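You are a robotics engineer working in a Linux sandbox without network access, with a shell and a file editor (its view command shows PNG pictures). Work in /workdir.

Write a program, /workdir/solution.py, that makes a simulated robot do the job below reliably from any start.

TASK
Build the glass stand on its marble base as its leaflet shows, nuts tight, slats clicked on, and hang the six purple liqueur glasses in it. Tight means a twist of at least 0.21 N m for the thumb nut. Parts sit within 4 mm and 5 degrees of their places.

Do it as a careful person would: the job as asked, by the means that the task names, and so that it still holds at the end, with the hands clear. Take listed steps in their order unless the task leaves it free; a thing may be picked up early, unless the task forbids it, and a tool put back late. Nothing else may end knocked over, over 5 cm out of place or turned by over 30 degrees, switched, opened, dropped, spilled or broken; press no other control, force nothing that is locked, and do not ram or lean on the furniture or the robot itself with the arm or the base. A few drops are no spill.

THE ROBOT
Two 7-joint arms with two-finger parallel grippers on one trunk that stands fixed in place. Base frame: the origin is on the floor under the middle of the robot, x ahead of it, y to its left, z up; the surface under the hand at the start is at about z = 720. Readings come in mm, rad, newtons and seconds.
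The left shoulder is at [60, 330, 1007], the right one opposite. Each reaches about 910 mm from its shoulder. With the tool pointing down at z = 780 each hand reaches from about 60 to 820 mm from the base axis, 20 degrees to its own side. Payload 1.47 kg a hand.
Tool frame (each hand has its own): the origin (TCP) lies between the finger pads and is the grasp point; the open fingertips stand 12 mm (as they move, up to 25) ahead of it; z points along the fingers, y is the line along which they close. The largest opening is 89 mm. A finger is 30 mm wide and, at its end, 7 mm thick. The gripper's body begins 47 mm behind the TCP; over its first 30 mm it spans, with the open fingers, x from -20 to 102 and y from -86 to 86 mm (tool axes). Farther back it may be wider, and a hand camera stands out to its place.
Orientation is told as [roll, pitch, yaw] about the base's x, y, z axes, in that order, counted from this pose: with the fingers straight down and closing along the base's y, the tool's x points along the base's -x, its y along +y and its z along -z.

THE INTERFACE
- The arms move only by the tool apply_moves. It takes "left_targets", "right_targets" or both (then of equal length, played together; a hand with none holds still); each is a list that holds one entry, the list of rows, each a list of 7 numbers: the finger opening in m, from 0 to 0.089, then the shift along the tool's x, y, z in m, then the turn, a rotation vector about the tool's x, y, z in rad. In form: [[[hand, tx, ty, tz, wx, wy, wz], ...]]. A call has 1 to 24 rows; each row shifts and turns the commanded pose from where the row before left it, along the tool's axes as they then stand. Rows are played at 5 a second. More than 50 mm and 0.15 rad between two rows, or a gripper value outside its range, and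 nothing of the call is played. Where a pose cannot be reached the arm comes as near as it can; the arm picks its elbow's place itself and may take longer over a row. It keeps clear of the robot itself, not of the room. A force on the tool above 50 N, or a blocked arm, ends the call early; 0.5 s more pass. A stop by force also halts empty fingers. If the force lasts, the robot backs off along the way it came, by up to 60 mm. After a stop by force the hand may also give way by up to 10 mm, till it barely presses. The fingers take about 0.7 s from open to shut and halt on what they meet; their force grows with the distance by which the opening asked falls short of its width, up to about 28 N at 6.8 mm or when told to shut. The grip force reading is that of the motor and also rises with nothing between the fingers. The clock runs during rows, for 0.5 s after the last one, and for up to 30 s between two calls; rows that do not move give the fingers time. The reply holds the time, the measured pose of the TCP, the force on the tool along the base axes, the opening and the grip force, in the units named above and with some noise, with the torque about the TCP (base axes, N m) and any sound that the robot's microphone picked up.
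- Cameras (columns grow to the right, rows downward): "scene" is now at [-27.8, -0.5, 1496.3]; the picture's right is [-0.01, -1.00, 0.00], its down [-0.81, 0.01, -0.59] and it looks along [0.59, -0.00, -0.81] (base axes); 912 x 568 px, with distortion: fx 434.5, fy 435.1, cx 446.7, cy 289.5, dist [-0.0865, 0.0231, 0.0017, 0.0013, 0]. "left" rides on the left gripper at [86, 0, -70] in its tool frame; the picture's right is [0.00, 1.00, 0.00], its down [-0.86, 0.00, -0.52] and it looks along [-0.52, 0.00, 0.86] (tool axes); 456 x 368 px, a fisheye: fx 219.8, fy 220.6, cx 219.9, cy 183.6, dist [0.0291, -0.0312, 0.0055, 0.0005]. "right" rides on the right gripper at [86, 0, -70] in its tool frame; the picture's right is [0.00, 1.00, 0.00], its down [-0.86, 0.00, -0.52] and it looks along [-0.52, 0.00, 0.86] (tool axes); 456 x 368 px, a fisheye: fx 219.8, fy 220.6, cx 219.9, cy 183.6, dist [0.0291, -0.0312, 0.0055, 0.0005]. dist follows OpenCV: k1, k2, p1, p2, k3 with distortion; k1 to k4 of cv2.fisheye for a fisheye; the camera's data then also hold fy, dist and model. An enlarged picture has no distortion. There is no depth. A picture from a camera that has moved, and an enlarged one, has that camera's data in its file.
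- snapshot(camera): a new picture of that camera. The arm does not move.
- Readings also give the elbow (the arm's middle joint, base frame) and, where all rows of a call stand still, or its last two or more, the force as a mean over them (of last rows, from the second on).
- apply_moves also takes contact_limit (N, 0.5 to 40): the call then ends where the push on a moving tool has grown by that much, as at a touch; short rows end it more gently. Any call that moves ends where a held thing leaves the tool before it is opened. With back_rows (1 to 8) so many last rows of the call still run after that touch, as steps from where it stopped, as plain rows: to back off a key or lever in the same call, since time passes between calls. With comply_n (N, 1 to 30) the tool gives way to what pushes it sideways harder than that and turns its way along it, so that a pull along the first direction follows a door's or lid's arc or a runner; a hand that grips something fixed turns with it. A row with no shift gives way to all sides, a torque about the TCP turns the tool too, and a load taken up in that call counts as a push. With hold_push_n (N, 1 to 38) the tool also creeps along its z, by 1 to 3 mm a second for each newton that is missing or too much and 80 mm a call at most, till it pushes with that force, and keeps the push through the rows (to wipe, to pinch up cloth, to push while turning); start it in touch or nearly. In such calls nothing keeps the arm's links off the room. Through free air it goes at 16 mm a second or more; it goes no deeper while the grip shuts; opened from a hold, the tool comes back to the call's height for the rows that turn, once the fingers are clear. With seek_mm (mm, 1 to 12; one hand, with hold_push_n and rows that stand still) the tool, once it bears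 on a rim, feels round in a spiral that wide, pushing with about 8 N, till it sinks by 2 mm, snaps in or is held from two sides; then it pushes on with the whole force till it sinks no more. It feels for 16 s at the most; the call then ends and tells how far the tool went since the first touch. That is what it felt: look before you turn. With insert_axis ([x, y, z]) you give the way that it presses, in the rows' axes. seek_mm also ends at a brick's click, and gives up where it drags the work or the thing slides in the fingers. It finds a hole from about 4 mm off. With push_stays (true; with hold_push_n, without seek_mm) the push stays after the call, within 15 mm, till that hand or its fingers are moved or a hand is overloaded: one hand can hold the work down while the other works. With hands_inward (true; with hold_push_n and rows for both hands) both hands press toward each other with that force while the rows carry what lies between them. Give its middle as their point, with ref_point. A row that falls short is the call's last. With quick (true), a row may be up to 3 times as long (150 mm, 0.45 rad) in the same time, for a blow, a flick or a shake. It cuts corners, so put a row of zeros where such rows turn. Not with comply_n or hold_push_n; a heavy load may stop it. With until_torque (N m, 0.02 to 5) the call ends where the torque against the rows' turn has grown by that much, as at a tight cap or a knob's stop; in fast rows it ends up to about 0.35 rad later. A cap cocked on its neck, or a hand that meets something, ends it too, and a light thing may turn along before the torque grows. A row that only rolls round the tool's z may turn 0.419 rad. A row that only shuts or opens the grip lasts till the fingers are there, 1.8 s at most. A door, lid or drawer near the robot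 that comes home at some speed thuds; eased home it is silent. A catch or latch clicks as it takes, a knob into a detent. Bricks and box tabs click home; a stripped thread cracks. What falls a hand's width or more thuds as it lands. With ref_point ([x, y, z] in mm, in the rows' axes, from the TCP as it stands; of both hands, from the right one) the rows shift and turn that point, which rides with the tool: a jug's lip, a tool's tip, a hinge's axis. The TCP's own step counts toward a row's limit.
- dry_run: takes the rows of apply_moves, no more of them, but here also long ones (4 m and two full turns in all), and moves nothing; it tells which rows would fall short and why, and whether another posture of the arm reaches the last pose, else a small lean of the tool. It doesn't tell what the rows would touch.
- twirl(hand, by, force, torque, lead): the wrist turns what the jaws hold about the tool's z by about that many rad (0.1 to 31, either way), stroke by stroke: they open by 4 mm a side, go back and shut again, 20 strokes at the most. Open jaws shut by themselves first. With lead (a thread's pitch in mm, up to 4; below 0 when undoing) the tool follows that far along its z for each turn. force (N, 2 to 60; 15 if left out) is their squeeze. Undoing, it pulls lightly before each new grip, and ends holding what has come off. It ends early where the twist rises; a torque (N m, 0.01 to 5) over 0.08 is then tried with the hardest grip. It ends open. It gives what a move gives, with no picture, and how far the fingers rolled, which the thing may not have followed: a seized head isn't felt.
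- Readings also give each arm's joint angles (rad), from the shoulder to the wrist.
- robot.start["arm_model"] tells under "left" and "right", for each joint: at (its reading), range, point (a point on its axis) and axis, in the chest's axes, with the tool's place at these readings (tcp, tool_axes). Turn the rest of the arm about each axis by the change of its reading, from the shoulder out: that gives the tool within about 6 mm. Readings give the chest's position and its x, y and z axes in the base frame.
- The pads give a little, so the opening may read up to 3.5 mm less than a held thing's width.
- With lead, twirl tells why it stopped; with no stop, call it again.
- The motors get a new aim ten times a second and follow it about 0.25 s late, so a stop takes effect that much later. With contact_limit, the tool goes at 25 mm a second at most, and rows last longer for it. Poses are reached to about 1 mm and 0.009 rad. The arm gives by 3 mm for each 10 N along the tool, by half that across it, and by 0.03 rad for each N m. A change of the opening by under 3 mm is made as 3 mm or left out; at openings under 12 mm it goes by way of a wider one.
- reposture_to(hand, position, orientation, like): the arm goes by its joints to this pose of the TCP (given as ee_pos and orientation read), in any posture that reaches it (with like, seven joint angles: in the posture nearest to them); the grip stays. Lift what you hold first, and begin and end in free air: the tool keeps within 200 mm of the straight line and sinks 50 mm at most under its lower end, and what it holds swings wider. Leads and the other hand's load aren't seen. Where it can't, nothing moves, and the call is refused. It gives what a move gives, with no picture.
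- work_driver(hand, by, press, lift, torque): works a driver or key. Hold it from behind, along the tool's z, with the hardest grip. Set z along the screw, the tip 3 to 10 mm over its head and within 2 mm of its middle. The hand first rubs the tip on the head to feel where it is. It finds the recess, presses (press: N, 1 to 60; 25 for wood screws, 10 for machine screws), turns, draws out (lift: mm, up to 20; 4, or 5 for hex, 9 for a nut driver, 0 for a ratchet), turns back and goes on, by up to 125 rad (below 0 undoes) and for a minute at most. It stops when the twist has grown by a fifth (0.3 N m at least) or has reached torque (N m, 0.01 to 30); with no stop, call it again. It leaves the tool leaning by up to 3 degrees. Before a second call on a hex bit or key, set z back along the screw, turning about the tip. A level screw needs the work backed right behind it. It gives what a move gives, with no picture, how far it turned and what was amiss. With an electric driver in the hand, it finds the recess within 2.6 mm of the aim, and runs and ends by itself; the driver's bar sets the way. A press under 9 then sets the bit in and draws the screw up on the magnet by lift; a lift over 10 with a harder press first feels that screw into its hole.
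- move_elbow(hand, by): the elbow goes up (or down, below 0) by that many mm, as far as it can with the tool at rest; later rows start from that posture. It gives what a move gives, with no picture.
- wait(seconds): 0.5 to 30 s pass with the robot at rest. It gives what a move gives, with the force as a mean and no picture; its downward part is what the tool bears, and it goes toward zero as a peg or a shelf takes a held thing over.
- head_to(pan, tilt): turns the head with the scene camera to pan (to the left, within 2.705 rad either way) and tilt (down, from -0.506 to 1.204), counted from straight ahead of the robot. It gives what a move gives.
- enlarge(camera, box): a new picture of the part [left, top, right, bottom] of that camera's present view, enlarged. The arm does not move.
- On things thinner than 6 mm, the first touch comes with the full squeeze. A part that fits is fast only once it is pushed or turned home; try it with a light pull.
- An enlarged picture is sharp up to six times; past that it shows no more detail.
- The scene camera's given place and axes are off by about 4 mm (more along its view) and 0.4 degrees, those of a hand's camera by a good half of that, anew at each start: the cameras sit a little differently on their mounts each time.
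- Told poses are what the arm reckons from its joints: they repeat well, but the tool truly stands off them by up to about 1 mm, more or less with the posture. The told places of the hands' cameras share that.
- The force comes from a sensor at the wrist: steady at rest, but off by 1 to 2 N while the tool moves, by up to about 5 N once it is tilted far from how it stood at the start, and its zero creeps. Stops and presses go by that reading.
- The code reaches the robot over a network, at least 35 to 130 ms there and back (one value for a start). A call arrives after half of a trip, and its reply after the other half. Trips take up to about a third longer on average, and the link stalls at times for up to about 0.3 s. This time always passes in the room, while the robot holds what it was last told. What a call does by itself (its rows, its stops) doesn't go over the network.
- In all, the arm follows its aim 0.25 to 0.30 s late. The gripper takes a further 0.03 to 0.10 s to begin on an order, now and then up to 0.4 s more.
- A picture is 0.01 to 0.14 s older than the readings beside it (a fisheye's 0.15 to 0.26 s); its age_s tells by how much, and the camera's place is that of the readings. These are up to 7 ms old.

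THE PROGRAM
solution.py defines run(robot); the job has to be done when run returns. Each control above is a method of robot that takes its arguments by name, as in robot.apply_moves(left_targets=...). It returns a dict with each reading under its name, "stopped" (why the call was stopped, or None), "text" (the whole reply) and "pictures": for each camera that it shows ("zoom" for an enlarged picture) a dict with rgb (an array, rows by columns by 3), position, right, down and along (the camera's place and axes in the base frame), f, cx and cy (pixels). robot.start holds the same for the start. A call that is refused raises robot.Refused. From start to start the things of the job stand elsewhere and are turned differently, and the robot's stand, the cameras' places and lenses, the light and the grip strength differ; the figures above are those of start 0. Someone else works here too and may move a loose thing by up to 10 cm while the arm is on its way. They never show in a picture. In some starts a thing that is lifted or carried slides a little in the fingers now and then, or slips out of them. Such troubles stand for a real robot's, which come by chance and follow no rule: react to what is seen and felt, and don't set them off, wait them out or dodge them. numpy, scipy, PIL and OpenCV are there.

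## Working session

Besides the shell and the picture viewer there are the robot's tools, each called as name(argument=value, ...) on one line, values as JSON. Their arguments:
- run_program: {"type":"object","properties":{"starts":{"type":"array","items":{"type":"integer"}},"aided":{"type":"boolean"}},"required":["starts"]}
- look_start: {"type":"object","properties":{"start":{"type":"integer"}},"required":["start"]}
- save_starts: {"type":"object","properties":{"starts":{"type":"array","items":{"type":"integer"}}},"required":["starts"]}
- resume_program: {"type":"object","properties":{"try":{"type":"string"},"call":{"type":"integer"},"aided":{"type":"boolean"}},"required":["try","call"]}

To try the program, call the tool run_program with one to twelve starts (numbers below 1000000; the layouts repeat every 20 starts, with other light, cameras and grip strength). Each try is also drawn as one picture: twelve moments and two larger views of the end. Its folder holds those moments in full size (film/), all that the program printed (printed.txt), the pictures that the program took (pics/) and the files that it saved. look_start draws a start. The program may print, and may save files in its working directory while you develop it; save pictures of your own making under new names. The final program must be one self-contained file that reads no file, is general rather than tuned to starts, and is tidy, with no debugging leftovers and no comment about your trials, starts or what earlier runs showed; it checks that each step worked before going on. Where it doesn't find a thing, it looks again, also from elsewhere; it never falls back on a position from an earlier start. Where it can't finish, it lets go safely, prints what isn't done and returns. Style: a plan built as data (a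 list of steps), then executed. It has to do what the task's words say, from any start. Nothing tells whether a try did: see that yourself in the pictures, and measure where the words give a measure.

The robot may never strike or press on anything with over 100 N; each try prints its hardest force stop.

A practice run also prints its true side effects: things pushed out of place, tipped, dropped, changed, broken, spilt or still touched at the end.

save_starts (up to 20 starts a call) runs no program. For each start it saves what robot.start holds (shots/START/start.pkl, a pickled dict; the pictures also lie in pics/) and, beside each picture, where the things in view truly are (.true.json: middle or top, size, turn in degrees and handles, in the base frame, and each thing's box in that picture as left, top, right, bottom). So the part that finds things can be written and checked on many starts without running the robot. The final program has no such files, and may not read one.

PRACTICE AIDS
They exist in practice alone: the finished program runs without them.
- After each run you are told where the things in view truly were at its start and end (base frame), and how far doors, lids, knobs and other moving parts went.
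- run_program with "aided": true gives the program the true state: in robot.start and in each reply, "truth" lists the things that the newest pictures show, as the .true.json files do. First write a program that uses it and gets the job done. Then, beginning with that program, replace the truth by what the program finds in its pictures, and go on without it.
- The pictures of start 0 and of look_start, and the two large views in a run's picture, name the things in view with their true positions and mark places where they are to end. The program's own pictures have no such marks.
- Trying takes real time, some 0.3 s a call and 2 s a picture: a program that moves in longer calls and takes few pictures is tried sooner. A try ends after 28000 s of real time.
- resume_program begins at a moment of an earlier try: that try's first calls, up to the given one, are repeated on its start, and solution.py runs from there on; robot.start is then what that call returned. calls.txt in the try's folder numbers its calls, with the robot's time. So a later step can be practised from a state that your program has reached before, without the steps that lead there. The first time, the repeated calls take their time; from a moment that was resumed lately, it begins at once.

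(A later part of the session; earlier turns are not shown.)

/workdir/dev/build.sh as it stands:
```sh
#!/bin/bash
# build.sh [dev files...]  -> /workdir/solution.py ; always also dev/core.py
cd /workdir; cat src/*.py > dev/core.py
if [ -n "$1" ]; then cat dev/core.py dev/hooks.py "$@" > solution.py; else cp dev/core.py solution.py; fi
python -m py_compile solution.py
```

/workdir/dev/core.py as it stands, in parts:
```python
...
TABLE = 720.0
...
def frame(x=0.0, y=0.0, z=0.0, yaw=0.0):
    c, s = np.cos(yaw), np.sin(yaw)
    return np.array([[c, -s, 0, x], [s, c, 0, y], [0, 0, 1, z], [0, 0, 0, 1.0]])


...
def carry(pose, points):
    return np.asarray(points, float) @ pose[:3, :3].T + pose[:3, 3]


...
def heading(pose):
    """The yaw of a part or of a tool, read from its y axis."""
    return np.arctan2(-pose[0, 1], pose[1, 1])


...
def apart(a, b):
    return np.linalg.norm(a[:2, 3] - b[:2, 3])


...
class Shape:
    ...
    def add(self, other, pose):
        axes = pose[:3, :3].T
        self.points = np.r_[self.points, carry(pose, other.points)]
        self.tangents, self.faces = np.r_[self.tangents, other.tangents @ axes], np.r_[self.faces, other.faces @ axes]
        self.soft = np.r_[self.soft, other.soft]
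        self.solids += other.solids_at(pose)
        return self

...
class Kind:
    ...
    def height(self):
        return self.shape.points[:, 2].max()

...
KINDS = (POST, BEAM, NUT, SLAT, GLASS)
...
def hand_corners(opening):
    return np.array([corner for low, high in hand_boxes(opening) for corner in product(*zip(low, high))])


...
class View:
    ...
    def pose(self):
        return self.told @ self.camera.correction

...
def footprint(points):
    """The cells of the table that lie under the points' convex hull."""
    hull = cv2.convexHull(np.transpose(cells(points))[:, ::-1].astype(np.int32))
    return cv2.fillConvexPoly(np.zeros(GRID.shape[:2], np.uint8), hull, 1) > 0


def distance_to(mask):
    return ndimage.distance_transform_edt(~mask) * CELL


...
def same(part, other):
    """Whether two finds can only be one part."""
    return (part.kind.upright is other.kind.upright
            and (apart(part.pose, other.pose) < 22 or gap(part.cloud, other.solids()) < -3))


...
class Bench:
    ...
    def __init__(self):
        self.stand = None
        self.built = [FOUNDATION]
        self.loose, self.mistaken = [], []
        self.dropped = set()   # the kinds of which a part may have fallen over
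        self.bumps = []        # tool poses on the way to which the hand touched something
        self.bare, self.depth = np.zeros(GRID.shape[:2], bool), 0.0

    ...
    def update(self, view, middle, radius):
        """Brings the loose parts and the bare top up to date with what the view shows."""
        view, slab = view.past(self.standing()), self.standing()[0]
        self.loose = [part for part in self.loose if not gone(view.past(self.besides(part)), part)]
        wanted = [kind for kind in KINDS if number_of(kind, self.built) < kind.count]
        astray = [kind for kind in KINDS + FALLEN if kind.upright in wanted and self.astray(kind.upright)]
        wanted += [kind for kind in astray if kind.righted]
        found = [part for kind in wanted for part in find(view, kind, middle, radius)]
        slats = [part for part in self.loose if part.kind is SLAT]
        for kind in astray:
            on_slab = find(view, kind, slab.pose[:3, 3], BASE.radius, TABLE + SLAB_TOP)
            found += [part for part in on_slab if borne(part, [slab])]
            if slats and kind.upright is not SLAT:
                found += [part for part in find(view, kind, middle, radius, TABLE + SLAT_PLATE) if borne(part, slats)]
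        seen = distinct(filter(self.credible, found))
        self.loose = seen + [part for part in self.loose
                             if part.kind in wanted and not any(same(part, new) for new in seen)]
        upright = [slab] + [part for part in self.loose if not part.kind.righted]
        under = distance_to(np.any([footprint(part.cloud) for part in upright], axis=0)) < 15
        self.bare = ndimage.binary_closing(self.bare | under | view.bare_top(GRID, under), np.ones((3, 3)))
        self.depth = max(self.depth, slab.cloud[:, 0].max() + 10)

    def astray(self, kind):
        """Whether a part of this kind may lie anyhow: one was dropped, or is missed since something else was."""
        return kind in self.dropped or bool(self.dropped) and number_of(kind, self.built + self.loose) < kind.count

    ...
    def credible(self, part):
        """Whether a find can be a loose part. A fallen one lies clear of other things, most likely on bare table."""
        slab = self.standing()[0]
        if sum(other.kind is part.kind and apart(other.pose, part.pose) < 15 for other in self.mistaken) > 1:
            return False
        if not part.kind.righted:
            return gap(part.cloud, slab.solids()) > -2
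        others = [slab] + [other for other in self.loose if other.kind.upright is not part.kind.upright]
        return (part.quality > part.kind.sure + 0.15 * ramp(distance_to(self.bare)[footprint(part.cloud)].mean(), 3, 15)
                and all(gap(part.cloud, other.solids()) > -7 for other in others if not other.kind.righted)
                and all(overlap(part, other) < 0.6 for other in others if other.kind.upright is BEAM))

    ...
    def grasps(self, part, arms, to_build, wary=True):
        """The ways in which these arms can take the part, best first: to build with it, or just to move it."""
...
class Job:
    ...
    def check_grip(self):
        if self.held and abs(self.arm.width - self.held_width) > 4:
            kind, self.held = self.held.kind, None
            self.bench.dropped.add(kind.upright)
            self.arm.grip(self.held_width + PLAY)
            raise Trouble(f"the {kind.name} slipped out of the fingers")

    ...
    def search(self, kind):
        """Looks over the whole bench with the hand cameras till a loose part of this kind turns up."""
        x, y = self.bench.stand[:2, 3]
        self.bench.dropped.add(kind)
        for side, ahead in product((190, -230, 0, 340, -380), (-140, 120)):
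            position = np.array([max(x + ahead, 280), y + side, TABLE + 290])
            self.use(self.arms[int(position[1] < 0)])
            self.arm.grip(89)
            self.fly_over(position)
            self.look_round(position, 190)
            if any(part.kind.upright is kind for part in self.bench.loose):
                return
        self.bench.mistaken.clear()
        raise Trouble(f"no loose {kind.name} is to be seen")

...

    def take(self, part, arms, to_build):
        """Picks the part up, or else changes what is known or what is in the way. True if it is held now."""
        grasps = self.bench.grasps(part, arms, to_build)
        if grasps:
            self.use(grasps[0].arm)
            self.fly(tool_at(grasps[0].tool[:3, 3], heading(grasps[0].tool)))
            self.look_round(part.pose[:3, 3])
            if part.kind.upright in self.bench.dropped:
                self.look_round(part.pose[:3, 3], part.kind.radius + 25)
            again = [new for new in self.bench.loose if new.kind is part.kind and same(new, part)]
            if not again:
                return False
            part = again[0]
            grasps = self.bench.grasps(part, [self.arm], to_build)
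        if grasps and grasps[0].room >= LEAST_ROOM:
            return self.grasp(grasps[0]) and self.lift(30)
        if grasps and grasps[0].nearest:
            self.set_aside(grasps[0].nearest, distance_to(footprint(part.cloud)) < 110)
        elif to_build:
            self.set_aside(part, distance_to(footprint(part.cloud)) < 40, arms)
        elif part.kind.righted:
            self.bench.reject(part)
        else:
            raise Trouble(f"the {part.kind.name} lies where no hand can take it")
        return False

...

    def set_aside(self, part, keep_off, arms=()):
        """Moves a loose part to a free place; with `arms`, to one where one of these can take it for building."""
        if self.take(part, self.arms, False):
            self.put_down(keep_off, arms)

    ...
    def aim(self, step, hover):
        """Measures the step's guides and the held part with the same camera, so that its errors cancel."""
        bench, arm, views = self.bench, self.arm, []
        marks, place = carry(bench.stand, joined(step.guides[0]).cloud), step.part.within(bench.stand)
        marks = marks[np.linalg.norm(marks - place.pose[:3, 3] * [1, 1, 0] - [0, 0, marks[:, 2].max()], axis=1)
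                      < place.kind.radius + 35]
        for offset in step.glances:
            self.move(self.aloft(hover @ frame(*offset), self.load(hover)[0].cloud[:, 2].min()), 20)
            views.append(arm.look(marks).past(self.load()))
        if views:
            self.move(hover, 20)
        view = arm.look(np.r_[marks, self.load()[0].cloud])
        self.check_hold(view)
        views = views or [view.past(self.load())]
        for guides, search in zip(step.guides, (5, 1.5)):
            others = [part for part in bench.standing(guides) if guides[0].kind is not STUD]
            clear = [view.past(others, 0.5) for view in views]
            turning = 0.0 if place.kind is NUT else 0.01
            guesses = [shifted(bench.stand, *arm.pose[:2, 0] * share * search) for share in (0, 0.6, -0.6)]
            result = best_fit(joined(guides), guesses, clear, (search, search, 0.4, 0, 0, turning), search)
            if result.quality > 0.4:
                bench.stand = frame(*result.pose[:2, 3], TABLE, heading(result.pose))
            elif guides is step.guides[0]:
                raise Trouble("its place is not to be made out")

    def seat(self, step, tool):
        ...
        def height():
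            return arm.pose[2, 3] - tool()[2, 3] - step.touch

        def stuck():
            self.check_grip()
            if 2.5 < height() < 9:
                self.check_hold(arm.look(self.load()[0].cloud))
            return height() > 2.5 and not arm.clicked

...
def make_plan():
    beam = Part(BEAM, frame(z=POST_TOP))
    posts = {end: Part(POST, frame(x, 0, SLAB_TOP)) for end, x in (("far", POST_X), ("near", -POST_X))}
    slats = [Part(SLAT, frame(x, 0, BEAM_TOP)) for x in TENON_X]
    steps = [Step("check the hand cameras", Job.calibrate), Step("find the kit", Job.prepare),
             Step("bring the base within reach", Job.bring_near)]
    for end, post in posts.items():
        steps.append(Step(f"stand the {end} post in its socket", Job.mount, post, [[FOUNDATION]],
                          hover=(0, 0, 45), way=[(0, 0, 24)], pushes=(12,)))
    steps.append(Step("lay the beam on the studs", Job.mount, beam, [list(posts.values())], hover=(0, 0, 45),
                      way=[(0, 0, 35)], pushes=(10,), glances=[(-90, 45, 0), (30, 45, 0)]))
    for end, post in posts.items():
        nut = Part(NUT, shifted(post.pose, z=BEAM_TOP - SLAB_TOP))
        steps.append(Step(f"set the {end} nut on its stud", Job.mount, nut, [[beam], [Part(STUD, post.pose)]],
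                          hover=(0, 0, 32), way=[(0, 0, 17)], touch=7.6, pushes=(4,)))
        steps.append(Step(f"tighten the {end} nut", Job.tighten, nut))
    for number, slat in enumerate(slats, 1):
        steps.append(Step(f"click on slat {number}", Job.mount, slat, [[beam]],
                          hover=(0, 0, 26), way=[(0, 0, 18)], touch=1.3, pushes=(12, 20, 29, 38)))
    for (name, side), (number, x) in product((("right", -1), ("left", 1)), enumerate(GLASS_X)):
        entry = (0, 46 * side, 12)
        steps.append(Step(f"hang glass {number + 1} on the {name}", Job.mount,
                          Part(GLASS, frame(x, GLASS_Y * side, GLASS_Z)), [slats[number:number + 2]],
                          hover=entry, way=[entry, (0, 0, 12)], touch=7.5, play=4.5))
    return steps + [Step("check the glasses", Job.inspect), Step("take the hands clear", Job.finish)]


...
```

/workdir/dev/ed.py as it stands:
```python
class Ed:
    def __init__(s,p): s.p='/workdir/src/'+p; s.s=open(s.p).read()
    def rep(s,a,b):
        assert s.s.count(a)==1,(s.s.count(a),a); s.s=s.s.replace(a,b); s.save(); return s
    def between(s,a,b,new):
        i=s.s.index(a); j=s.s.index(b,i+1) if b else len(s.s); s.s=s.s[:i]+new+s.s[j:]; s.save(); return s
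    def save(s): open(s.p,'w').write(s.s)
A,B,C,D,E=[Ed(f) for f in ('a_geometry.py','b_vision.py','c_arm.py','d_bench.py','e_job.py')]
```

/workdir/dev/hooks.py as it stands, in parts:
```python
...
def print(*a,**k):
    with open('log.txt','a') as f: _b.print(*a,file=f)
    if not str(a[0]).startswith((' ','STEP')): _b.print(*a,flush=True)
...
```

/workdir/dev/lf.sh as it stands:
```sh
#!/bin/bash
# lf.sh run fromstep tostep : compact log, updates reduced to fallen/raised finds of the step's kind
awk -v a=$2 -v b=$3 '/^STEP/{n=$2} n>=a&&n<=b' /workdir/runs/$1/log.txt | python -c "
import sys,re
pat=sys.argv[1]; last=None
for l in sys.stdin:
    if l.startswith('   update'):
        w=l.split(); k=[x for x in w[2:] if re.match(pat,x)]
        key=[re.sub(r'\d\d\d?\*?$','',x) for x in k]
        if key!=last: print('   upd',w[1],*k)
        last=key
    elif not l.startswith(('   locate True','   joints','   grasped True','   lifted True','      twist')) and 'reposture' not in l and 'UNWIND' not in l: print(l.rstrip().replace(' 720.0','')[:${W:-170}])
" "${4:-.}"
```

```bash
cd /workdir; mkdir -p data/src040; cp src/*.py data/src040/; cat > /tmp/e.py <<'EOF'
from ed import *
E.rep("clear, (search, search, 0.4, 0, 0, turning), search)","clear, (search, search, 0.4 * search, 0, 0, turning), search)")
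E.rep("bench.stand = frame(*result.pose[:2, 3], TABLE, heading(result.pose))","bench.stand = frame(*result.pose[:3, 3], heading(result.pose))")
E.rep("if 2.5 < height() < 9:","if 3.5 < height() < 9:")
E.rep("return height() > 2.5 and","return height() > 3.5 and")
E.rep("entry = (0, 46 * side, 12)","entry = (0, 46 * side, 14)")
E.rep("way=[entry, (0, 0, 12)]","way=[entry, (0, 0, 14)]")
# recursion and keep-off
E.rep('''    def take(self, part, arms, to_build):
        """Picks the part up, or else changes what is known or what is in the way. True if it is held now."""''',
'''    def take(self, part, arms, to_build, waiting=0):
        """Picks the part up, or else changes what is known or what is in the way. True if it is held now.

        `waiting` counts the parts that wait, each for the next, till this one is out of the way.
        """''')
E.rep('''        if grasps and grasps[0].nearest:
            self.set_aside(grasps[0].nearest, distance_to(footprint(part.cloud)) < 110)
''','''        if grasps and grasps[0].nearest and waiting < 3:
            hand = footprint(carry(grasps[0].tool, hand_corners(grasps[0].width)))
            self.set_aside(grasps[0].nearest, hand | (distance_to(footprint(part.cloud)) < 110), (), waiting + 1)
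''')
E.rep("def set_aside(self, part, keep_off, arms=()):","def set_aside(self, part, keep_off, arms=(), waiting=0):")
E.rep("if self.take(part, self.arms, False):","if self.take(part, self.arms, False, waiting):")
# undisturbed parts
E.rep("self.bench.dropped.add(kind.upright)","self.bench.lose(kind.upright)")
E.rep("        self.bench.dropped.add(kind)\n        for side","        self.bench.lose(kind)\n        for side")
E.rep("            bench.dropped.add(kind)\n","            bench.lose(kind)\n")
D.rep('''        self.bumps = [] ''','''        self.former = []       # the loose parts as they were before that
        self.bumps = [] ''')
D.rep('''        upright = [slab] + [part''','''        fallen = sorted((part for part in self.loose if part.kind.righted), key=lambda part: -part.quality)
        for kind in KINDS:
            for surplus in [part for part in fallen if part.kind.upright is kind][kind.count:]:
                self.loose.remove(surplus)
        upright = [slab] + [part''')
D.rep('''    def astray(self, kind):''','''    def lose(self, kind):
        self.dropped.add(kind)
        self.former = [part for part in self.loose if not part.kind.righted]

    def undisturbed(self, part):
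        return any(old.kind is part.kind and apart(old.pose, part.pose) < 6 for old in self.former)

    def astray(self, kind):''')
D.rep('''        others = [slab] + [other''','''        if any(same(part, other) for other in filter(self.undisturbed, self.loose)):
            return False
        others = [slab] + [other''')
EOF
cd dev; PYTHONPATH=. python /tmp/e.py; cd ..; grep -n 'dropped' src/*.py; awk 'length>120' src/*.py; dev/build.sh dev/none.py
grep -n "bench.stand\|self.stand" src/*.py | grep -v "@" | cut -c1-150
```

```text
src/d_bench.py:112:        self.dropped = set()   # the kinds of which a part may have fallen over
src/d_bench.py:163:        self.dropped.add(kind)
src/d_bench.py:170:        """Whether a part of this kind may lie anyhow: one was dropped, or is missed since something else was."""
src/d_bench.py:171:        return kind in self.dropped or bool(self.dropped) and number_of(kind, self.built + self.loose) < kind.count
src/e_job.py:194:        """Looks from two sides for a dropped part that lies in or on this one's place, straight or askew."""
src/e_job.py:222:            if part.kind.upright in self.bench.dropped:
src/e_job.py:439:        """Takes hold of a part that has dropped onto the step's place. True if it needs only pressing home."""
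src/e_job.py:449:            raise Trouble(f"the dropped {part.kind.name} is not to be had")
src/e_job.py:458:        if self.held or kind not in bench.dropped or not self.regain(step):
src/d_bench.py:109:        self.stand = None
src/d_bench.py:118:        return [part.within(self.stand) for part in self.built if part not in but]
src/d_bench.py:126:        known = [] if self.stand is None else [self.stand]
src/d_bench.py:132:        before = 0.0 if self.stand is None else heading(self.stand)
src/d_bench.py:133:        self.stand = frame(*result.pose[:2, 3], TABLE, before + wrap(heading(result.pose) - before, np.pi))
src/d_bench.py:138:        view, slab = view.past(self.standing()), self.standing()[0]
src/d_bench.py:179:        slab = self.standing()[0]
src/d_bench.py:196:        parts = [(part, part.cloud, part.solids()) for part in self.standing() + self.loose if part not in but]
src/d_bench.py:246:        lanes = carry(self.stand, at_heights(rectangle(190, 250), 0))
src/d_bench.py:247:        taken = ~self.bare | keep_off | footprint(self.standing()[0].cloud) | footprint(lanes)
src/e_job.py:133:        rough = frame(500, 30, TABLE) if bench.stand is None else bench.stand
src/e_job.py:143:            bench.update(view, bench.stand[:3, 3], 440)
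src/e_job.py:151:        x, y = self.bench.stand[:2, 3]
src/e_job.py:167:        (part,), tool, view = self.load(), self.arm.pose, view.past(self.bench.standing())
src/e_job.py:188:        kind, placed = part.kind, part.within(self.bench.stand)
src/e_job.py:189:        view = self.arm.look(placed.cloud).past(self.bench.standing([part]), 0)
src/e_job.py:202:            views.append(view.past(self.bench.standing(), 0))
src/e_job.py:250:        view = arm.look(part.cloud).past(self.bench.standing() + self.bench.besides(part))
src/e_job.py:352:        sides = {kind: self.arms[int(sum(part.pose[1, 3] - bench.stand[1, 3] for part in bench.loose
src/e_job.py:359:            if handy(bench.stand):
src/e_job.py:361:            slab, edge, options = bench.standing()[0].cloud, distance_to(~ndimage.binary_fill_holes(bench.bare)), []
src/e_job.py:365:                if handy(shifted(bench.stand, *(way * length))) and edge[cells(slab + shift)].min() > 5:
src/e_job.py:378:        if not all(self.builders(step, bench.stand) for step in PLAN if step.way):
src/e_job.py:390:        before = bench.stand
src/e_job.py:391:        if not bench.locate(arm.look(around(tool[:3, 3], 150))) or apart(before, bench.stand) > 4:
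src/e_job.py:407:            arms = self.builders(step, bench.stand)
src/e_job.py:421:                sideways = abs(carry(inverse(bench.stand), part.pose[:3, 3])[1])
src/e_job.py:444:        grasps = bench.grasps(part, self.builders(step, bench.stand), True)
src/e_job.py:517:        marks, place = carry(bench.stand, joined(step.guides[0]).cloud), step.part.within(bench.stand)
src/e_job.py:529:            others = [part for part in bench.standing(guides) if guides[0].kind is not STUD]
src/e_job.py:532:            guesses = [shifted(bench.stand, *arm.pose[:2, 0] * share * search) for share in (0, 0.6, -0.6)]
src/e_job.py:535:                bench.stand = frame(*result.pose[:3, 3], heading(result.pose))
```

run_program(starts=[300,301,302,303,304,305,306,307,308,309,310,311])

```text
start 300: the program ran to its end; ended at 1116 s after 776 calls; force stops 0; side effects: none; picture: runs/041_start300/film.png
truly, at the start (base frame, mm): 
truly, at the end (base frame, mm): marble base middle [548.0, -10.0, 740.0], turned -88.0 degrees; square post middle [666.0, -6.0, 811.0], turned -180.0 degrees; square post middle [430.0, -14.0, 811.0], turned -180.0 degrees; cross beam middle [548.0, -10.0, 868.0], turned -88.0 degrees; purple liqueur glass middle [602.0, -56.0, 826.0], turned -21.0 degrees; purple liqueur glass middle [499.0, -59.0, 826.0], turned 3.0 degrees; purple liqueur glass middle [550.0, -58.0, 826.0], turned 61.0 degrees; purple liqueur glass middle [546.0, 38.0, 826.0], turned 51.0 degrees; purple liqueur glass middle [495.0, 36.0, 826.0], turned 92.0 degrees; purple liqueur glass middle [599.0, 40.0, 826.0], turned 39.0 degrees; thumb nut middle [666.0, -6.0, 877.0], turned 68.0 degrees; thumb nut middle [430.0, -14.0, 877.0], turned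 127.0 degrees; hanger slat middle [523.0, -11.0, 881.0], turned 92.0 degrees; hanger slat middle [574.0, -9.0, 881.0], turned -88.0 degrees; hanger slat middle [626.0, -7.0, 881.0], turned 92.0 degrees; hanger slat middle [471.0, -13.0, 881.0], turned -88.0 degrees
The stand is built and the six glasses hang in it.
END call 776 t 1116 real 1369

start 301: the program ran to its end; ended at 1332 s after 803 calls; force stops 0; side effects: none; picture: runs/041_start301/film.png
truly, at the start (base frame, mm): 
truly, at the end (base frame, mm): marble base middle [380.0, 68.0, 740.0], turned -88.0 degrees; square post middle [498.0, 72.0, 811.0], turned -90.0 degrees; square post middle [262.0, 63.0, 811.0], turned -180.0 degrees; cross beam middle [381.0, 68.0, 868.0], turned -88.0 degrees; purple liqueur glass middle [431.0, 117.0, 826.0], turned -22.0 degrees; purple liqueur glass middle [331.0, 19.0, 826.0], turned 28.0 degrees; purple liqueur glass middle [435.0, 21.0, 826.0], turned 69.0 degrees; purple liqueur glass middle [327.0, 115.0, 826.0], turned 72.0 degrees; purple liqueur glass middle [379.0, 117.0, 826.0], turned 19.0 degrees; purple liqueur glass middle [383.0, 19.0, 826.0], turned 69.0 degrees; thumb nut middle [262.0, 63.0, 877.0], turned -81.0 degrees; thumb nut middle [498.0, 72.0, 877.0], turned -21.0 degrees; hanger slat middle [407.0, 69.0, 881.0], turned -88.0 degrees; hanger slat middle [355.0, 66.0, 881.0], turned 92.0 degrees; hanger slat middle [459.0, 71.0, 881.0], turned -88.0 degrees; hanger slat middle [303.0, 64.0, 881.0], turned -87.0 degrees
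Trying to click on slat 1: the slat slipped out of the fingers.
The stand is built and the six glasses hang in it.
END call 803 t 1332 real 1627

start 302: the program ran to its end; ended at 1094 s after 766 calls; force stops 0; side effects: none; picture: runs/041_start302/film.png
truly, at the start (base frame, mm): 
truly, at the end (base frame, mm): marble base middle [419.0, 69.0, 740.0], turned -90.0 degrees; square post middle [301.0, 69.0, 811.0], turned 178.0 degrees; square post middle [537.0, 70.0, 811.0], turned 179.0 degrees; cross beam middle [420.0, 69.0, 868.0], turned -89.0 degrees; purple liqueur glass middle [368.0, 21.0, 826.0], turned 45.0 degrees; purple liqueur glass middle [471.0, 119.0, 826.0], turned 36.0 degrees; purple liqueur glass middle [420.0, 20.0, 826.0], turned 59.0 degrees; purple liqueur glass middle [419.0, 116.0, 826.0], turned 70.0 degrees; purple liqueur glass middle [367.0, 116.0, 826.0], turned 51.0 degrees; purple liqueur glass middle [472.0, 21.0, 826.0], turned 45.0 degrees; thumb nut middle [301.0, 69.0, 877.0], turned -174.0 degrees; thumb nut middle [537.0, 70.0, 877.0], turned -54.0 degrees; hanger slat middle [498.0, 70.0, 881.0], turned -89.0 degrees; hanger slat middle [394.0, 69.0, 881.0], turned -90.0 degrees; hanger slat middle [342.0, 68.0, 881.0], turned -90.0 degrees; hanger slat middle [446.0, 70.0, 881.0], turned -89.0 degrees
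The stand is built and the six glasses hang in it.
END call 766 t 1094 real 1352

start 303: the program ran to its end; ended at 883 s after 579 calls; force stops 0; side effects: stems nut0 on the floor; picture: runs/041_start303/film.png
truly, at the start (base frame, mm): 
truly, at the end (base frame, mm): 
Trying to set the far nut on its stud: the nut slipped out of the fingers.
Trying to set the near nut on its stud: no loose nut is to be seen.
Trying to set the near nut on its stud: no loose nut is to be seen.
Trying to set the near nut on its stud: no loose nut is to be seen.
Trying to set the near nut on its stud: no loose nut is to be seen.
Trying to set the near nut on its stud: no loose nut is to be seen.
Not done: set the near nut on its stud; tighten the near nut; click on slat 1; click on slat 2; click on slat 3; click on slat 4; hang glass 1 on the right; hang glass 2 on the right; hang glass 3 on the right; hang glass 1 on the left; hang glass 2 on the left; hang glass 3 on the left; check the glasses.
END call 579 t 883 real 993

start 304: the program ran to its end; ended at 1085 s after 758 calls; force stops 0; side effects: none; picture: runs/041_start304/film.png
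truly, at the start (base frame, mm): 
truly, at the end (base frame, mm): marble base middle [462.0, 143.0, 740.0], turned -91.0 degrees; square post middle [580.0, 140.0, 811.0], turned -93.0 degrees; square post middle [344.0, 146.0, 811.0], turned 177.0 degrees; cross beam middle [462.0, 142.0, 868.0], turned -91.0 degrees; purple liqueur glass middle [461.0, 94.0, 826.0], turned 2.0 degrees; purple liqueur glass middle [410.0, 96.0, 826.0], turned -1.0 degrees; purple liqueur glass middle [514.0, 93.0, 826.0], turned 48.0 degrees; purple liqueur glass middle [515.0, 189.0, 826.0], turned -160.0 degrees; purple liqueur glass middle [412.0, 192.0, 826.0], turned 50.0 degrees; purple liqueur glass middle [463.0, 190.0, 826.0], turned 24.0 degrees; thumb nut middle [580.0, 140.0, 877.0], turned -55.0 degrees; thumb nut middle [344.0, 146.0, 877.0], turned -116.0 degrees; hanger slat middle [540.0, 141.0, 881.0], turned 89.0 degrees; hanger slat middle [488.0, 142.0, 881.0], turned -91.0 degrees; hanger slat middle [384.0, 144.0, 881.0], turned -91.0 degrees; hanger slat middle [436.0, 143.0, 881.0], turned -91.0 degrees
The stand is built and the six glasses hang in it.
END call 758 t 1085 real 1358

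start 305: the program ran to its end; ended at 1475 s after 898 calls; force stops 0; side effects: none; picture: runs/041_start305/film.png
truly, at the start (base frame, mm): 
truly, at the end (base frame, mm): marble base middle [525.0, -15.0, 740.0], turned -95.0 degrees; square post middle [642.0, -26.0, 811.0], turned -97.0 degrees; square post middle [407.0, -4.0, 811.0], turned 173.0 degrees; cross beam middle [525.0, -16.0, 868.0], turned -95.0 degrees; purple liqueur glass middle [573.0, -69.0, 826.0], turned -2.0 degrees; purple liqueur glass middle [521.0, -65.0, 826.0], turned 21.0 degrees; purple liqueur glass middle [469.0, -58.0, 826.0], turned 17.0 degrees; purple liqueur glass middle [582.0, 27.0, 826.0], turned 76.0 degrees; purple liqueur glass middle [530.0, 32.0, 826.0], turned 52.0 degrees; purple liqueur glass middle [478.0, 37.0, 826.0], turned 62.0 degrees; thumb nut middle [407.0, -4.0, 877.0], turned 30.0 degrees; thumb nut middle [642.0, -26.0, 877.0], turned 59.0 degrees; hanger slat middle [499.0, -13.0, 881.0], turned 85.0 degrees; hanger slat middle [603.0, -23.0, 881.0], turned -95.0 degrees; hanger slat middle [551.0, -18.0, 881.0], turned 85.0 degrees; hanger slat middle [448.0, -9.0, 881.0], turned -95.0 degrees
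Trying to lay the beam on the studs: the beam slipped out of the fingers.
Trying to click on slat 3: the slat slipped out of the fingers.
Trying to click on slat 4: the slat slipped out of the fingers.
Trying to click on slat 4: the slat slipped out of the fingers.
The stand is built and the six glasses hang in it.
END call 898 t 1474 real 1840

start 306: the program ran to its end; ended at 1155 s after 754 calls; force stops 0; side effects: none; picture: runs/041_start306/film.png
truly, at the start (base frame, mm): 
truly, at the end (base frame, mm): marble base middle [486.0, 33.0, 740.0], turned -90.0 degrees; square post middle [604.0, 33.0, 811.0], turned 178.0 degrees; square post middle [368.0, 34.0, 811.0], turned 178.0 degrees; cross beam middle [487.0, 32.0, 868.0], turned 90.0 degrees; purple liqueur glass middle [434.0, -17.0, 826.0], turned 11.0 degrees; purple liqueur glass middle [487.0, -17.0, 826.0], turned 5.0 degrees; purple liqueur glass middle [539.0, -16.0, 826.0], turned 44.0 degrees; purple liqueur glass middle [539.0, 81.0, 826.0], turned 21.0 degrees; purple liqueur glass middle [436.0, 80.0, 826.0], turned 28.0 degrees; purple liqueur glass middle [487.0, 79.0, 826.0], turned 62.0 degrees; thumb nut middle [604.0, 33.0, 877.0], turned -24.0 degrees; thumb nut middle [368.0, 34.0, 877.0], turned -85.0 degrees; hanger slat middle [461.0, 32.0, 881.0], turned -90.0 degrees; hanger slat middle [565.0, 32.0, 881.0], turned -90.0 degrees; hanger slat middle [513.0, 32.0, 881.0], turned -90.0 degrees; hanger slat middle [409.0, 33.0, 881.0], turned -91.0 degrees
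The stand is built and the six glasses hang in it.
END call 754 t 1155 real 1388

start 307: the program ran to its end; ended at 1337 s after 829 calls; force stops 0; side effects: none; picture: runs/041_start307/film.png
truly, at the start (base frame, mm): 
truly, at the end (base frame, mm): marble base middle [481.0, -60.0, 740.0], turned -90.0 degrees; square post middle [599.0, -60.0, 811.0], turned 88.0 degrees; square post middle [363.0, -59.0, 811.0], turned -92.0 degrees; cross beam middle [482.0, -60.0, 868.0], turned -90.0 degrees; purple liqueur glass middle [534.0, -108.0, 826.0], turned 0.0 degrees; purple liqueur glass middle [482.0, -108.0, 826.0], turned -6.0 degrees; purple liqueur glass middle [430.0, -108.0, 826.0], turned 49.0 degrees; purple liqueur glass middle [533.0, -11.0, 826.0], turned 84.0 degrees; purple liqueur glass middle [430.0, -12.0, 826.0], turned 95.0 degrees; purple liqueur glass middle [482.0, -10.0, 826.0], turned 59.0 degrees; thumb nut middle [599.0, -60.0, 877.0], turned -24.0 degrees; thumb nut middle [363.0, -59.0, 877.0], turned 126.0 degrees; hanger slat middle [560.0, -59.0, 881.0], turned -90.0 degrees; hanger slat middle [456.0, -60.0, 881.0], turned 90.0 degrees; hanger slat middle [508.0, -59.0, 881.0], turned 90.0 degrees; hanger slat middle [404.0, -60.0, 881.0], turned 90.0 degrees
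Trying to click on slat 1: the slat slipped out of the fingers.
The stand is built and the six glasses hang in it.
END call 829 t 1337 real 1608

start 308: the program ran to its end; ended at 1115 s after 765 calls; force stops 0; side effects: none; picture: runs/041_start308/film.png
truly, at the start (base frame, mm): 
truly, at the end (base frame, mm): marble base middle [451.0, 70.0, 740.0], turned -89.0 degrees; square post middle [333.0, 68.0, 811.0], turned -91.0 degrees; square post middle [569.0, 72.0, 811.0], turned 90.0 degrees; cross beam middle [451.0, 69.0, 868.0], turned -89.0 degrees; purple liqueur glass middle [504.0, 23.0, 826.0], turned 16.0 degrees; purple liqueur glass middle [452.0, 21.0, 826.0], turned -22.0 degrees; purple liqueur glass middle [401.0, 19.0, 826.0], turned 1.0 degrees; purple liqueur glass middle [399.0, 117.0, 826.0], turned 55.0 degrees; purple liqueur glass middle [450.0, 117.0, 826.0], turned 51.0 degrees; purple liqueur glass middle [502.0, 119.0, 826.0], turned 48.0 degrees; thumb nut middle [569.0, 72.0, 877.0], turned 157.0 degrees; thumb nut middle [333.0, 68.0, 877.0], turned -141.0 degrees; hanger slat middle [477.0, 70.0, 881.0], turned -89.0 degrees; hanger slat middle [529.0, 71.0, 881.0], turned -89.0 degrees; hanger slat middle [425.0, 69.0, 881.0], turned -89.0 degrees; hanger slat middle [373.0, 68.0, 881.0], turned 91.0 degrees
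Trying to set the near nut on its stud: the nut slipped out of the fingers.
The stand is built and the six glasses hang in it.
END call 765 t 1115 real 1358

start 309: the program ran to its end; ended at 1154 s after 777 calls; force stops 0; side effects: none; picture: runs/041_start309/film.png
truly, at the start (base frame, mm): 
truly, at the end (base frame, mm): marble base middle [478.0, 14.0, 740.0], turned -90.0 degrees; square post middle [359.0, 14.0, 811.0], turned 179.0 degrees; square post middle [596.0, 15.0, 811.0], turned 179.0 degrees; cross beam middle [478.0, 14.0, 868.0], turned -90.0 degrees; purple liqueur glass middle [531.0, -34.0, 826.0], turned 132.0 degrees; purple liqueur glass middle [479.0, -34.0, 826.0], turned 14.0 degrees; purple liqueur glass middle [426.0, -34.0, 826.0], turned 69.0 degrees; purple liqueur glass middle [530.0, 62.0, 826.0], turned 91.0 degrees; purple liqueur glass middle [478.0, 61.0, 826.0], turned 78.0 degrees; purple liqueur glass middle [426.0, 62.0, 826.0], turned 68.0 degrees; thumb nut middle [359.0, 14.0, 877.0], turned -23.0 degrees; thumb nut middle [596.0, 15.0, 877.0], turned -23.0 degrees; hanger slat middle [400.0, 14.0, 881.0], turned -90.0 degrees; hanger slat middle [556.0, 15.0, 881.0], turned -90.0 degrees; hanger slat middle [452.0, 14.0, 881.0], turned 90.0 degrees; hanger slat middle [504.0, 14.0, 881.0], turned 90.0 degrees
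The stand is built and the six glasses hang in it.
END call 777 t 1154 real 1414

start 310: the program ran to its end; ended at 1247 s after 835 calls; force stops 0; side effects: none; picture: runs/041_start310/film.png
truly, at the start (base frame, mm): 
truly, at the end (base frame, mm): marble base middle [518.0, -39.0, 740.0], turned -88.0 degrees; square post middle [637.0, -34.0, 811.0], turned -179.0 degrees; square post middle [400.0, -43.0, 811.0], turned -180.0 degrees; cross beam middle [519.0, -40.0, 868.0], turned 92.0 degrees; purple liqueur glass middle [573.0, -87.0, 826.0], turned -7.0 degrees; purple liqueur glass middle [469.0, -90.0, 826.0], turned 53.0 degrees; purple liqueur glass middle [522.0, -87.0, 826.0], turned 72.0 degrees; purple liqueur glass middle [466.0, 6.0, 826.0], turned 68.0 degrees; purple liqueur glass middle [517.0, 9.0, 826.0], turned 63.0 degrees; purple liqueur glass middle [570.0, 11.0, 826.0], turned 70.0 degrees; thumb nut middle [637.0, -34.0, 877.0], turned -23.0 degrees; thumb nut middle [400.0, -43.0, 877.0], turned -142.0 degrees; hanger slat middle [493.0, -41.0, 881.0], turned -88.0 degrees; hanger slat middle [597.0, -37.0, 881.0], turned 92.0 degrees; hanger slat middle [545.0, -39.0, 881.0], turned 92.0 degrees; hanger slat middle [441.0, -43.0, 881.0], turned 93.0 degrees
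The stand is built and the six glasses hang in it.
END call 835 t 1247 real 1494

start 311: the program ran to its end; ended at 1294 s after 831 calls; force stops 0; side effects: none; picture: runs/041_start311/film.png
truly, at the start (base frame, mm): 
truly, at the end (base frame, mm): marble base middle [448.0, 130.0, 740.0], turned -95.0 degrees; square post middle [331.0, 140.0, 811.0], turned 174.0 degrees; square post middle [566.0, 120.0, 811.0], turned 174.0 degrees; cross beam middle [448.0, 129.0, 868.0], turned -95.0 degrees; purple liqueur glass middle [496.0, 77.0, 826.0], turned -5.0 degrees; purple liqueur glass middle [444.0, 81.0, 826.0], turned -10.0 degrees; purple liqueur glass middle [392.0, 85.0, 826.0], turned 4.0 degrees; purple liqueur glass middle [504.0, 174.0, 826.0], turned -139.0 degrees; purple liqueur glass middle [453.0, 178.0, 826.0], turned -116.0 degrees; purple liqueur glass middle [401.0, 182.0, 826.0], turned 24.0 degrees; thumb nut middle [331.0, 140.0, 877.0], turned 30.0 degrees; thumb nut middle [566.0, 120.0, 877.0], turned 32.0 degrees; hanger slat middle [423.0, 132.0, 881.0], turned -95.0 degrees; hanger slat middle [526.0, 123.0, 881.0], turned -95.0 degrees; hanger slat middle [474.0, 127.0, 881.0], turned -95.0 degrees; hanger slat middle [371.0, 136.0, 881.0], turned -95.0 degrees
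Trying to click on slat 2: the slat slipped out of the fingers.
The arm finds no room here to change its posture.
The stand is built and the six glasses hang in it.
END call 831 t 1294 real 1577
```

```bash
cd /workdir; W=170 dev/lf.sh 041_start303 6 6 'n|un|ln' | head -40; for s in 301 305 307 308 311; do echo == $s; grep -B4 'slipped' runs/041_start$s/log.txt | grep -v update | cut -c1-220; done
```

```text
STEP 6 set the far nut on its stud  call 144 t 201 real 305
   upd d35 n(228,-2)92* n(284,39)87*
   grasp left nut (228.1 -2.2|-0.129) tool (228.1 -2.2 750.6|0 0 -0.129) room 24.3 play 9 wrist 0.97
   close (228.1 -2.2|-0.129) -> (229.1 -2.0|-.004) q0.99 d36
   hold  (-0.3 -0.8 30.4|-.002 -.002 0) -> (-0.2 -0.3 30.6|-.001 -.002 0) q1.00 d37
      #161   [229.2, -1.4, 906.6] F [-0.2, 0.1, 0.3] w 18.9 | row 7 (left hand): the held thing left the tool | heard: thud
      #162   [229.1, -1.1, 906.6] F [0.1, 0.2, 0.0] w 36.9 |  | heard: thud, thud
Trying to set the far nut on its stud: the nut slipped out of the fingers.
   upd d40 n(285,39)86*
   LODGED None (0.2 -1.9 21.0|0.023 0.210 -0.135) q0.10 d[43]
   upd d44 n(285,38)92*
   grasp left nut (285.3 38.4|0.122) tool (285.3 38.4 750.6|0 0 1.169) room 4.9 play 9 wrist 2.08
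   close (285.3 38.4|0.122) -> (285.2 38.3|0.123) q0.99 d46
   hold  (-0.2 0.2 30.4|-.002 -.002 .001) -> (-0.4 -0.1 30.5|-.002 -.001 .001) q0.99 d47
   hold  (-0.4 -0.1 30.5|-.002 -.001 .001) -> (-0.4 -.0 30.3|-.001 -.001 .001) q1.00 d48
   hold  (-0.4 -.0 30.3|-.001 -.001 .001) -> (-0.3 0.1 30.5|-.001 -.001 .001) q1.00 d50
   aim  (465.7 -38.2|-.003) -> (466.2 -37.4 720.4|0 0 -.003) q0.99 d[51]
      #222  cont=4 [583.3, -37.9, 907.9] F [0.2, -0.4, 0.2] w 27.9 | row 5 (left hand): TOUCH |
   seated  (583.3 -37.9 907.9|0.002 .004 -.007) home (584.0 -37.9 900.8|-.001 .001 -.002)
      #223  hold=4 [583.6, -38.2, 907.9] F [-0.7, 0.1, 3.5] w 27.9 |  |
== 301
   grasped True w 24.0
   hold  (0.1 0.1 34.7|-.001 .002 .004) -> (0.1 .0 34.5|0 .002 .004) q0.91 d53
   lifted True slat 0.60
      #335   [504.4, -99.7, 873.1] F [0.4, 0.3, 0.3] w 13.2 | row 5 (right hand): the held thing left the tool | 
Trying to click on slat 1: the slat slipped out of the fingers.
== 305
   grasped True w 24.1
   hold  (0.4 0.1 28.7|0.002 .002 -.002) -> (0.3 -0.4 28.6|0.001 .002 -.001) q0.88 d28
   lifted True beam 0.90
      #114   [569.6, -147.5, 933.8] F [-0.2, 0.0, -0.6] w 14.8 | row 8 (right hand): the held thing left the tool | heard: thud
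Trying to lay the beam on the studs: the beam slipped out of the fingers.
--
   grasped True w 24.1
   hold  (0.1 -0.3 34.0|0.007 -.004 .001) -> (-.0 -0.4 33.8|0.008 -.003 .001) q0.95 d79
   lifted True slat 0.40
      #453   [457.4, -276.3, 882.0] F [-1.0, -0.5, -0.3] w 14.8 | row 6 (right hand): the held thing left the tool | 
Trying to click on slat 3: the slat slipped out of the fingers.
--
   grasped True w 24.1
   hold  (0.1 0.1 34.5|-.002 .005 -.001) -> (1.1 -0.3 34.0|0.001 .027 -.001) q0.91 d99
   lifted True slat 0.50
      #534   [621.1, -292.5, 877.3] F [-0.6, -0.4, 0.1] w 14.3 | row 5 (right hand): the held thing left the tool | 
Trying to click on slat 4: the slat slipped out of the fingers.
--
   grasp right slat (631.7 -296.7|2.844) tool (631.7 -296.7 754.3|0 0 -0.298) room 47.9 play 9 wrist 0.36
   close (631.7 -296.7|2.844) -> (632.8 -295.7|2.844) q0.87 d108
   grasped True w 24.1
      #569   [632.4, -296.3, 784.2] F [-1.0, -0.4, 0.0] w 14.8 | row 3 (right hand): the held thing left the tool | 
   lifted the slat slipped out of the fingers slat 0.10
Trying to click on slat 4: the slat slipped out of the fingers.
== 307
   grasp right slat (355.8 -315.3|0.272) tool (355.8 -315.3 754.3|0 0 -2.869) room 29.5 play 9 wrist 2.92
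   close (355.8 -315.3|0.272) -> (355.2 -315.5|0.272) q0.95 d52
   grasped True w 24.1
      #358   [355.3, -315.3, 784.8] F [-1.1, 0.5, 0.1] w 13.3 | row 3 (right hand): the held thing left the tool | 
   lifted the slat slipped out of the fingers slat -0.30
Trying to click on slat 1: the slat slipped out of the fingers.
== 308
   joints left [ 1.13  0.48 -0.81  1.64  0.38  1.18  2.1 ]
   grasp left nut (622.3 268.2|-0.193) tool (622.3 268.2 750.6|0 0 -0.717) room 12.9 play 9 wrist 5.68
   close (622.3 268.2|-0.193) -> (622.1 268.2|-0.417) q0.89 d44
   grasped the nut slipped out of the fingers w 36.7
Trying to set the near nut on its stud: the nut slipped out of the fingers.
== 311
   grasp right slat (515.8 -109.5|3.060) tool (515.8 -109.5 754.3|0 0 -.082) room 47.9 play 9 wrist 0.53
   close (515.8 -109.5|3.060) -> (515.8 -108.6|3.059) q0.94 d62
   grasped True w 24.1
      #409   [514.8, -108.8, 785.3] F [-0.3, -0.2, -0.6] w 15.1 | row 1 (right hand): the held thing left the tool | 
   lifted the slat slipped out of the fingers slat 0.50
Trying to click on slat 2: the slat slipped out of the fingers.
```

View /workdir/runs/041_start303/film.png

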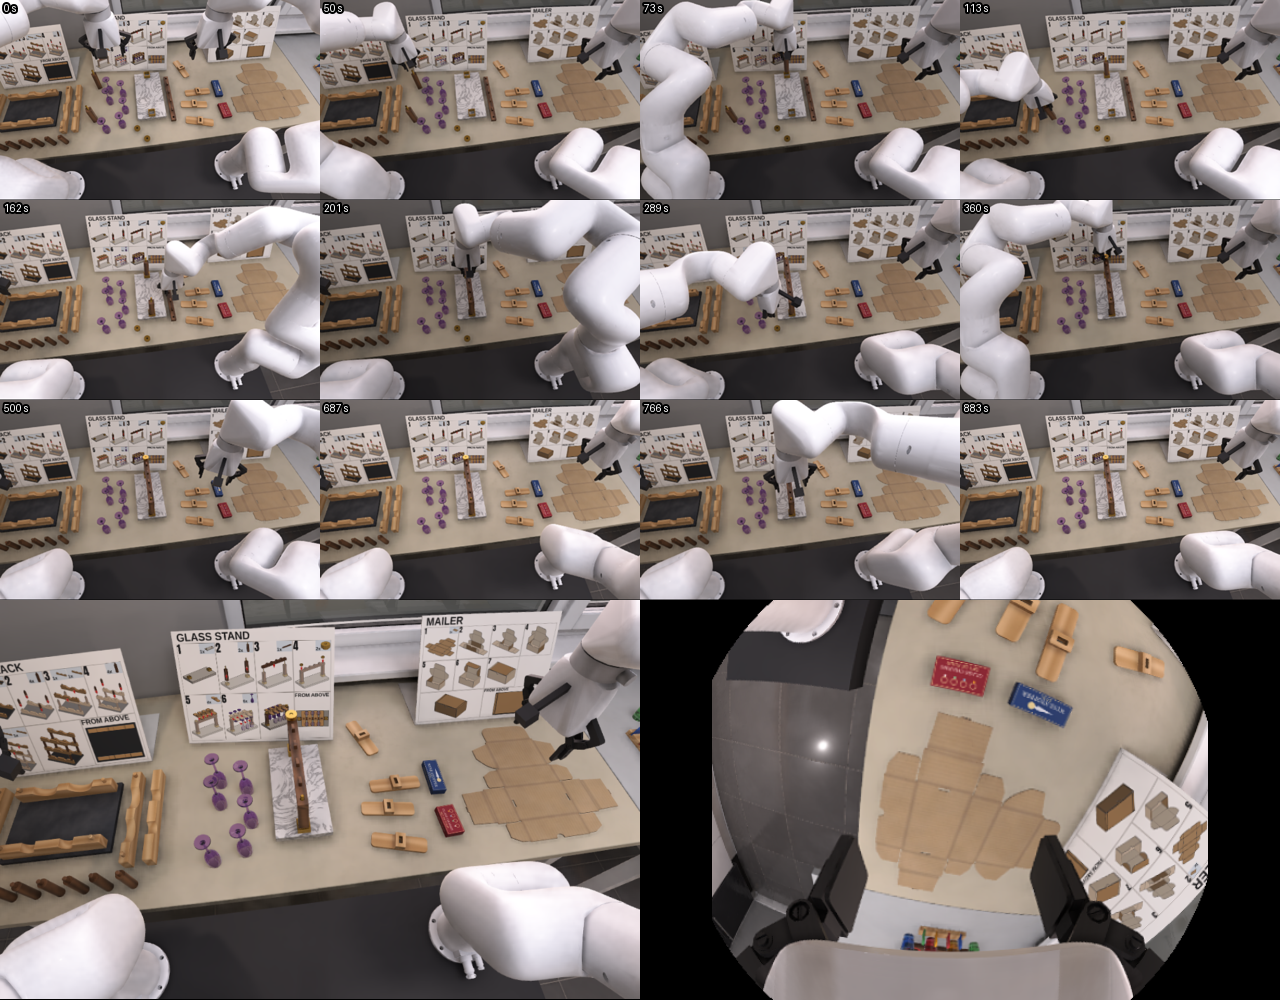

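```bash
cd /workdir; W=170 dev/lf.sh 041_start308 8 8 'n|un|ln' | head -24; grep -n '' runs/041_start308/calls.txt | sed -n '228,250p' | cut -c1-200; echo; grep -h 'aim ' runs/041_start3*/log.txt | python -c "
import sys,re,numpy as np
z=[];q=[]
for l in sys.stdin:
    m=re.search(r'-> \(([-\d.]+) ([-\d.]+)(?: ([-\d.]+))?\|.*q([\d.]+)',l)
    z.append(float(m[3] or 720)-720); q.append(float(m[4]))
print(np.percentile(z,[0,2,10,50,90,98,100]).round(1),np.percentile(q,[0,2,10,50]))"; grep -c 'seek=' runs/041_start3*/log.txt runs/039*/log.txt | tr '\n' ' ' | sed 's/runs\///g;s/\/log.txt//g'
```

```text
STEP 8 set the near nut on its stud  call 238 t 378 real 538
   upd d43 n(622,268)89*
   grasp left nut (622.3 268.2|-0.193) tool (622.3 268.2 750.6|0 0 -0.717) room 12.9 play 9 wrist 5.68
   close (622.3 268.2|-0.193) -> (622.1 268.2|-0.417) q0.89 d44
   grasped the nut slipped out of the fingers w 36.7
Trying to set the near nut on its stud: the nut slipped out of the fingers.
   upd d47 n(595,311)65*
   LODGED None (-1.4 -0.6 -2.9|-.043 .020 -.027) q0.27 d[50]
   upd d51 n(597,312)89*
   grasp left nut (597.1 312.1|0.124) tool (597.1 312.1 750.6|0 0 1.172) room 16.3 play 9 wrist 1.21
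   close (597.1 312.1|0.124) -> (597.2 311.0|0.115) q1.00 d53
   hold  (0.6 0.3 30.5|-.002 .002 .002) -> (0.7 -0.1 30.8|-.002 .002 .002) q0.99 d54
   hold  (0.7 -0.1 30.8|-.002 .002 .002) -> (0.6 -0.1 30.9|-.003 .002 .002) q1.00 d55
   hold  (0.6 -0.1 30.9|-.003 .002 .002) -> (0.6 -0.2 30.8|-.003 0 .002) q0.98 d57
   aim  (450.2 70.0|0.018) -> (450.5 70.1 719.6|0 0 .018) q0.90 d[58]
      #313  cont=4 [333.0, 67.3, 908.1] F [0.2, -0.4, -0.9] w 28.1 | row 5 (left hand): TOUCH |
   seated  (333.0 67.3 908.1|0.003 -.003 .019) home (333.0 68.3 900.4|-.003 0 .019)
      #314  hold=4 [332.8, 67.2, 908.0] F [0.2, 0.1, 3.0] w 28.1 |  |
228:228 370.5 s apply_moves
229:229 371.3 s apply_moves
230:230 372.1 s apply_moves
231:231 372.9 s apply_moves
232:232 373.7 s apply_moves
233:233 374.5 s apply_moves
234:234 375.3 s apply_moves
235:235 376.3 s apply_moves
236:236 377.7 s apply_moves
237:237 378.5 s apply_moves
238:238 378.6 s enlarge
239:239 380.7 s apply_moves
240:240 381.5 s apply_moves
241:241 381.6 s enlarge
242:242 383.0 s apply_moves
243:243 383.8 s apply_moves
244:244 390.6 s apply_moves
245:245 391.4 s apply_moves
246:246 391.5 s enlarge
247:247 392.9 s apply_moves
248:248 393.9 s apply_moves
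249:249 394.9 s apply_moves
250:250 396.5 s apply_moves

[-1.4 -1.  -0.6  0.3  1.3  1.7  2. ] [0.67  0.75  0.836 0.92 ]
041_start300:2 041_start301:1 041_start302:1 041_start303:0 041_start304:1 041_start305:1 041_start306:1 041_start307:0 041_start308:0 041_start309:1 041_start310:3 041_start311:2 039_start212:1 039_start213:0 039_start214:1 039_start215:1 039_start216:2 039_start217:1 039_start218:0 039_start219:2 039_start220:4 039_start225:0 039_start230:0 039_start245:1 
```

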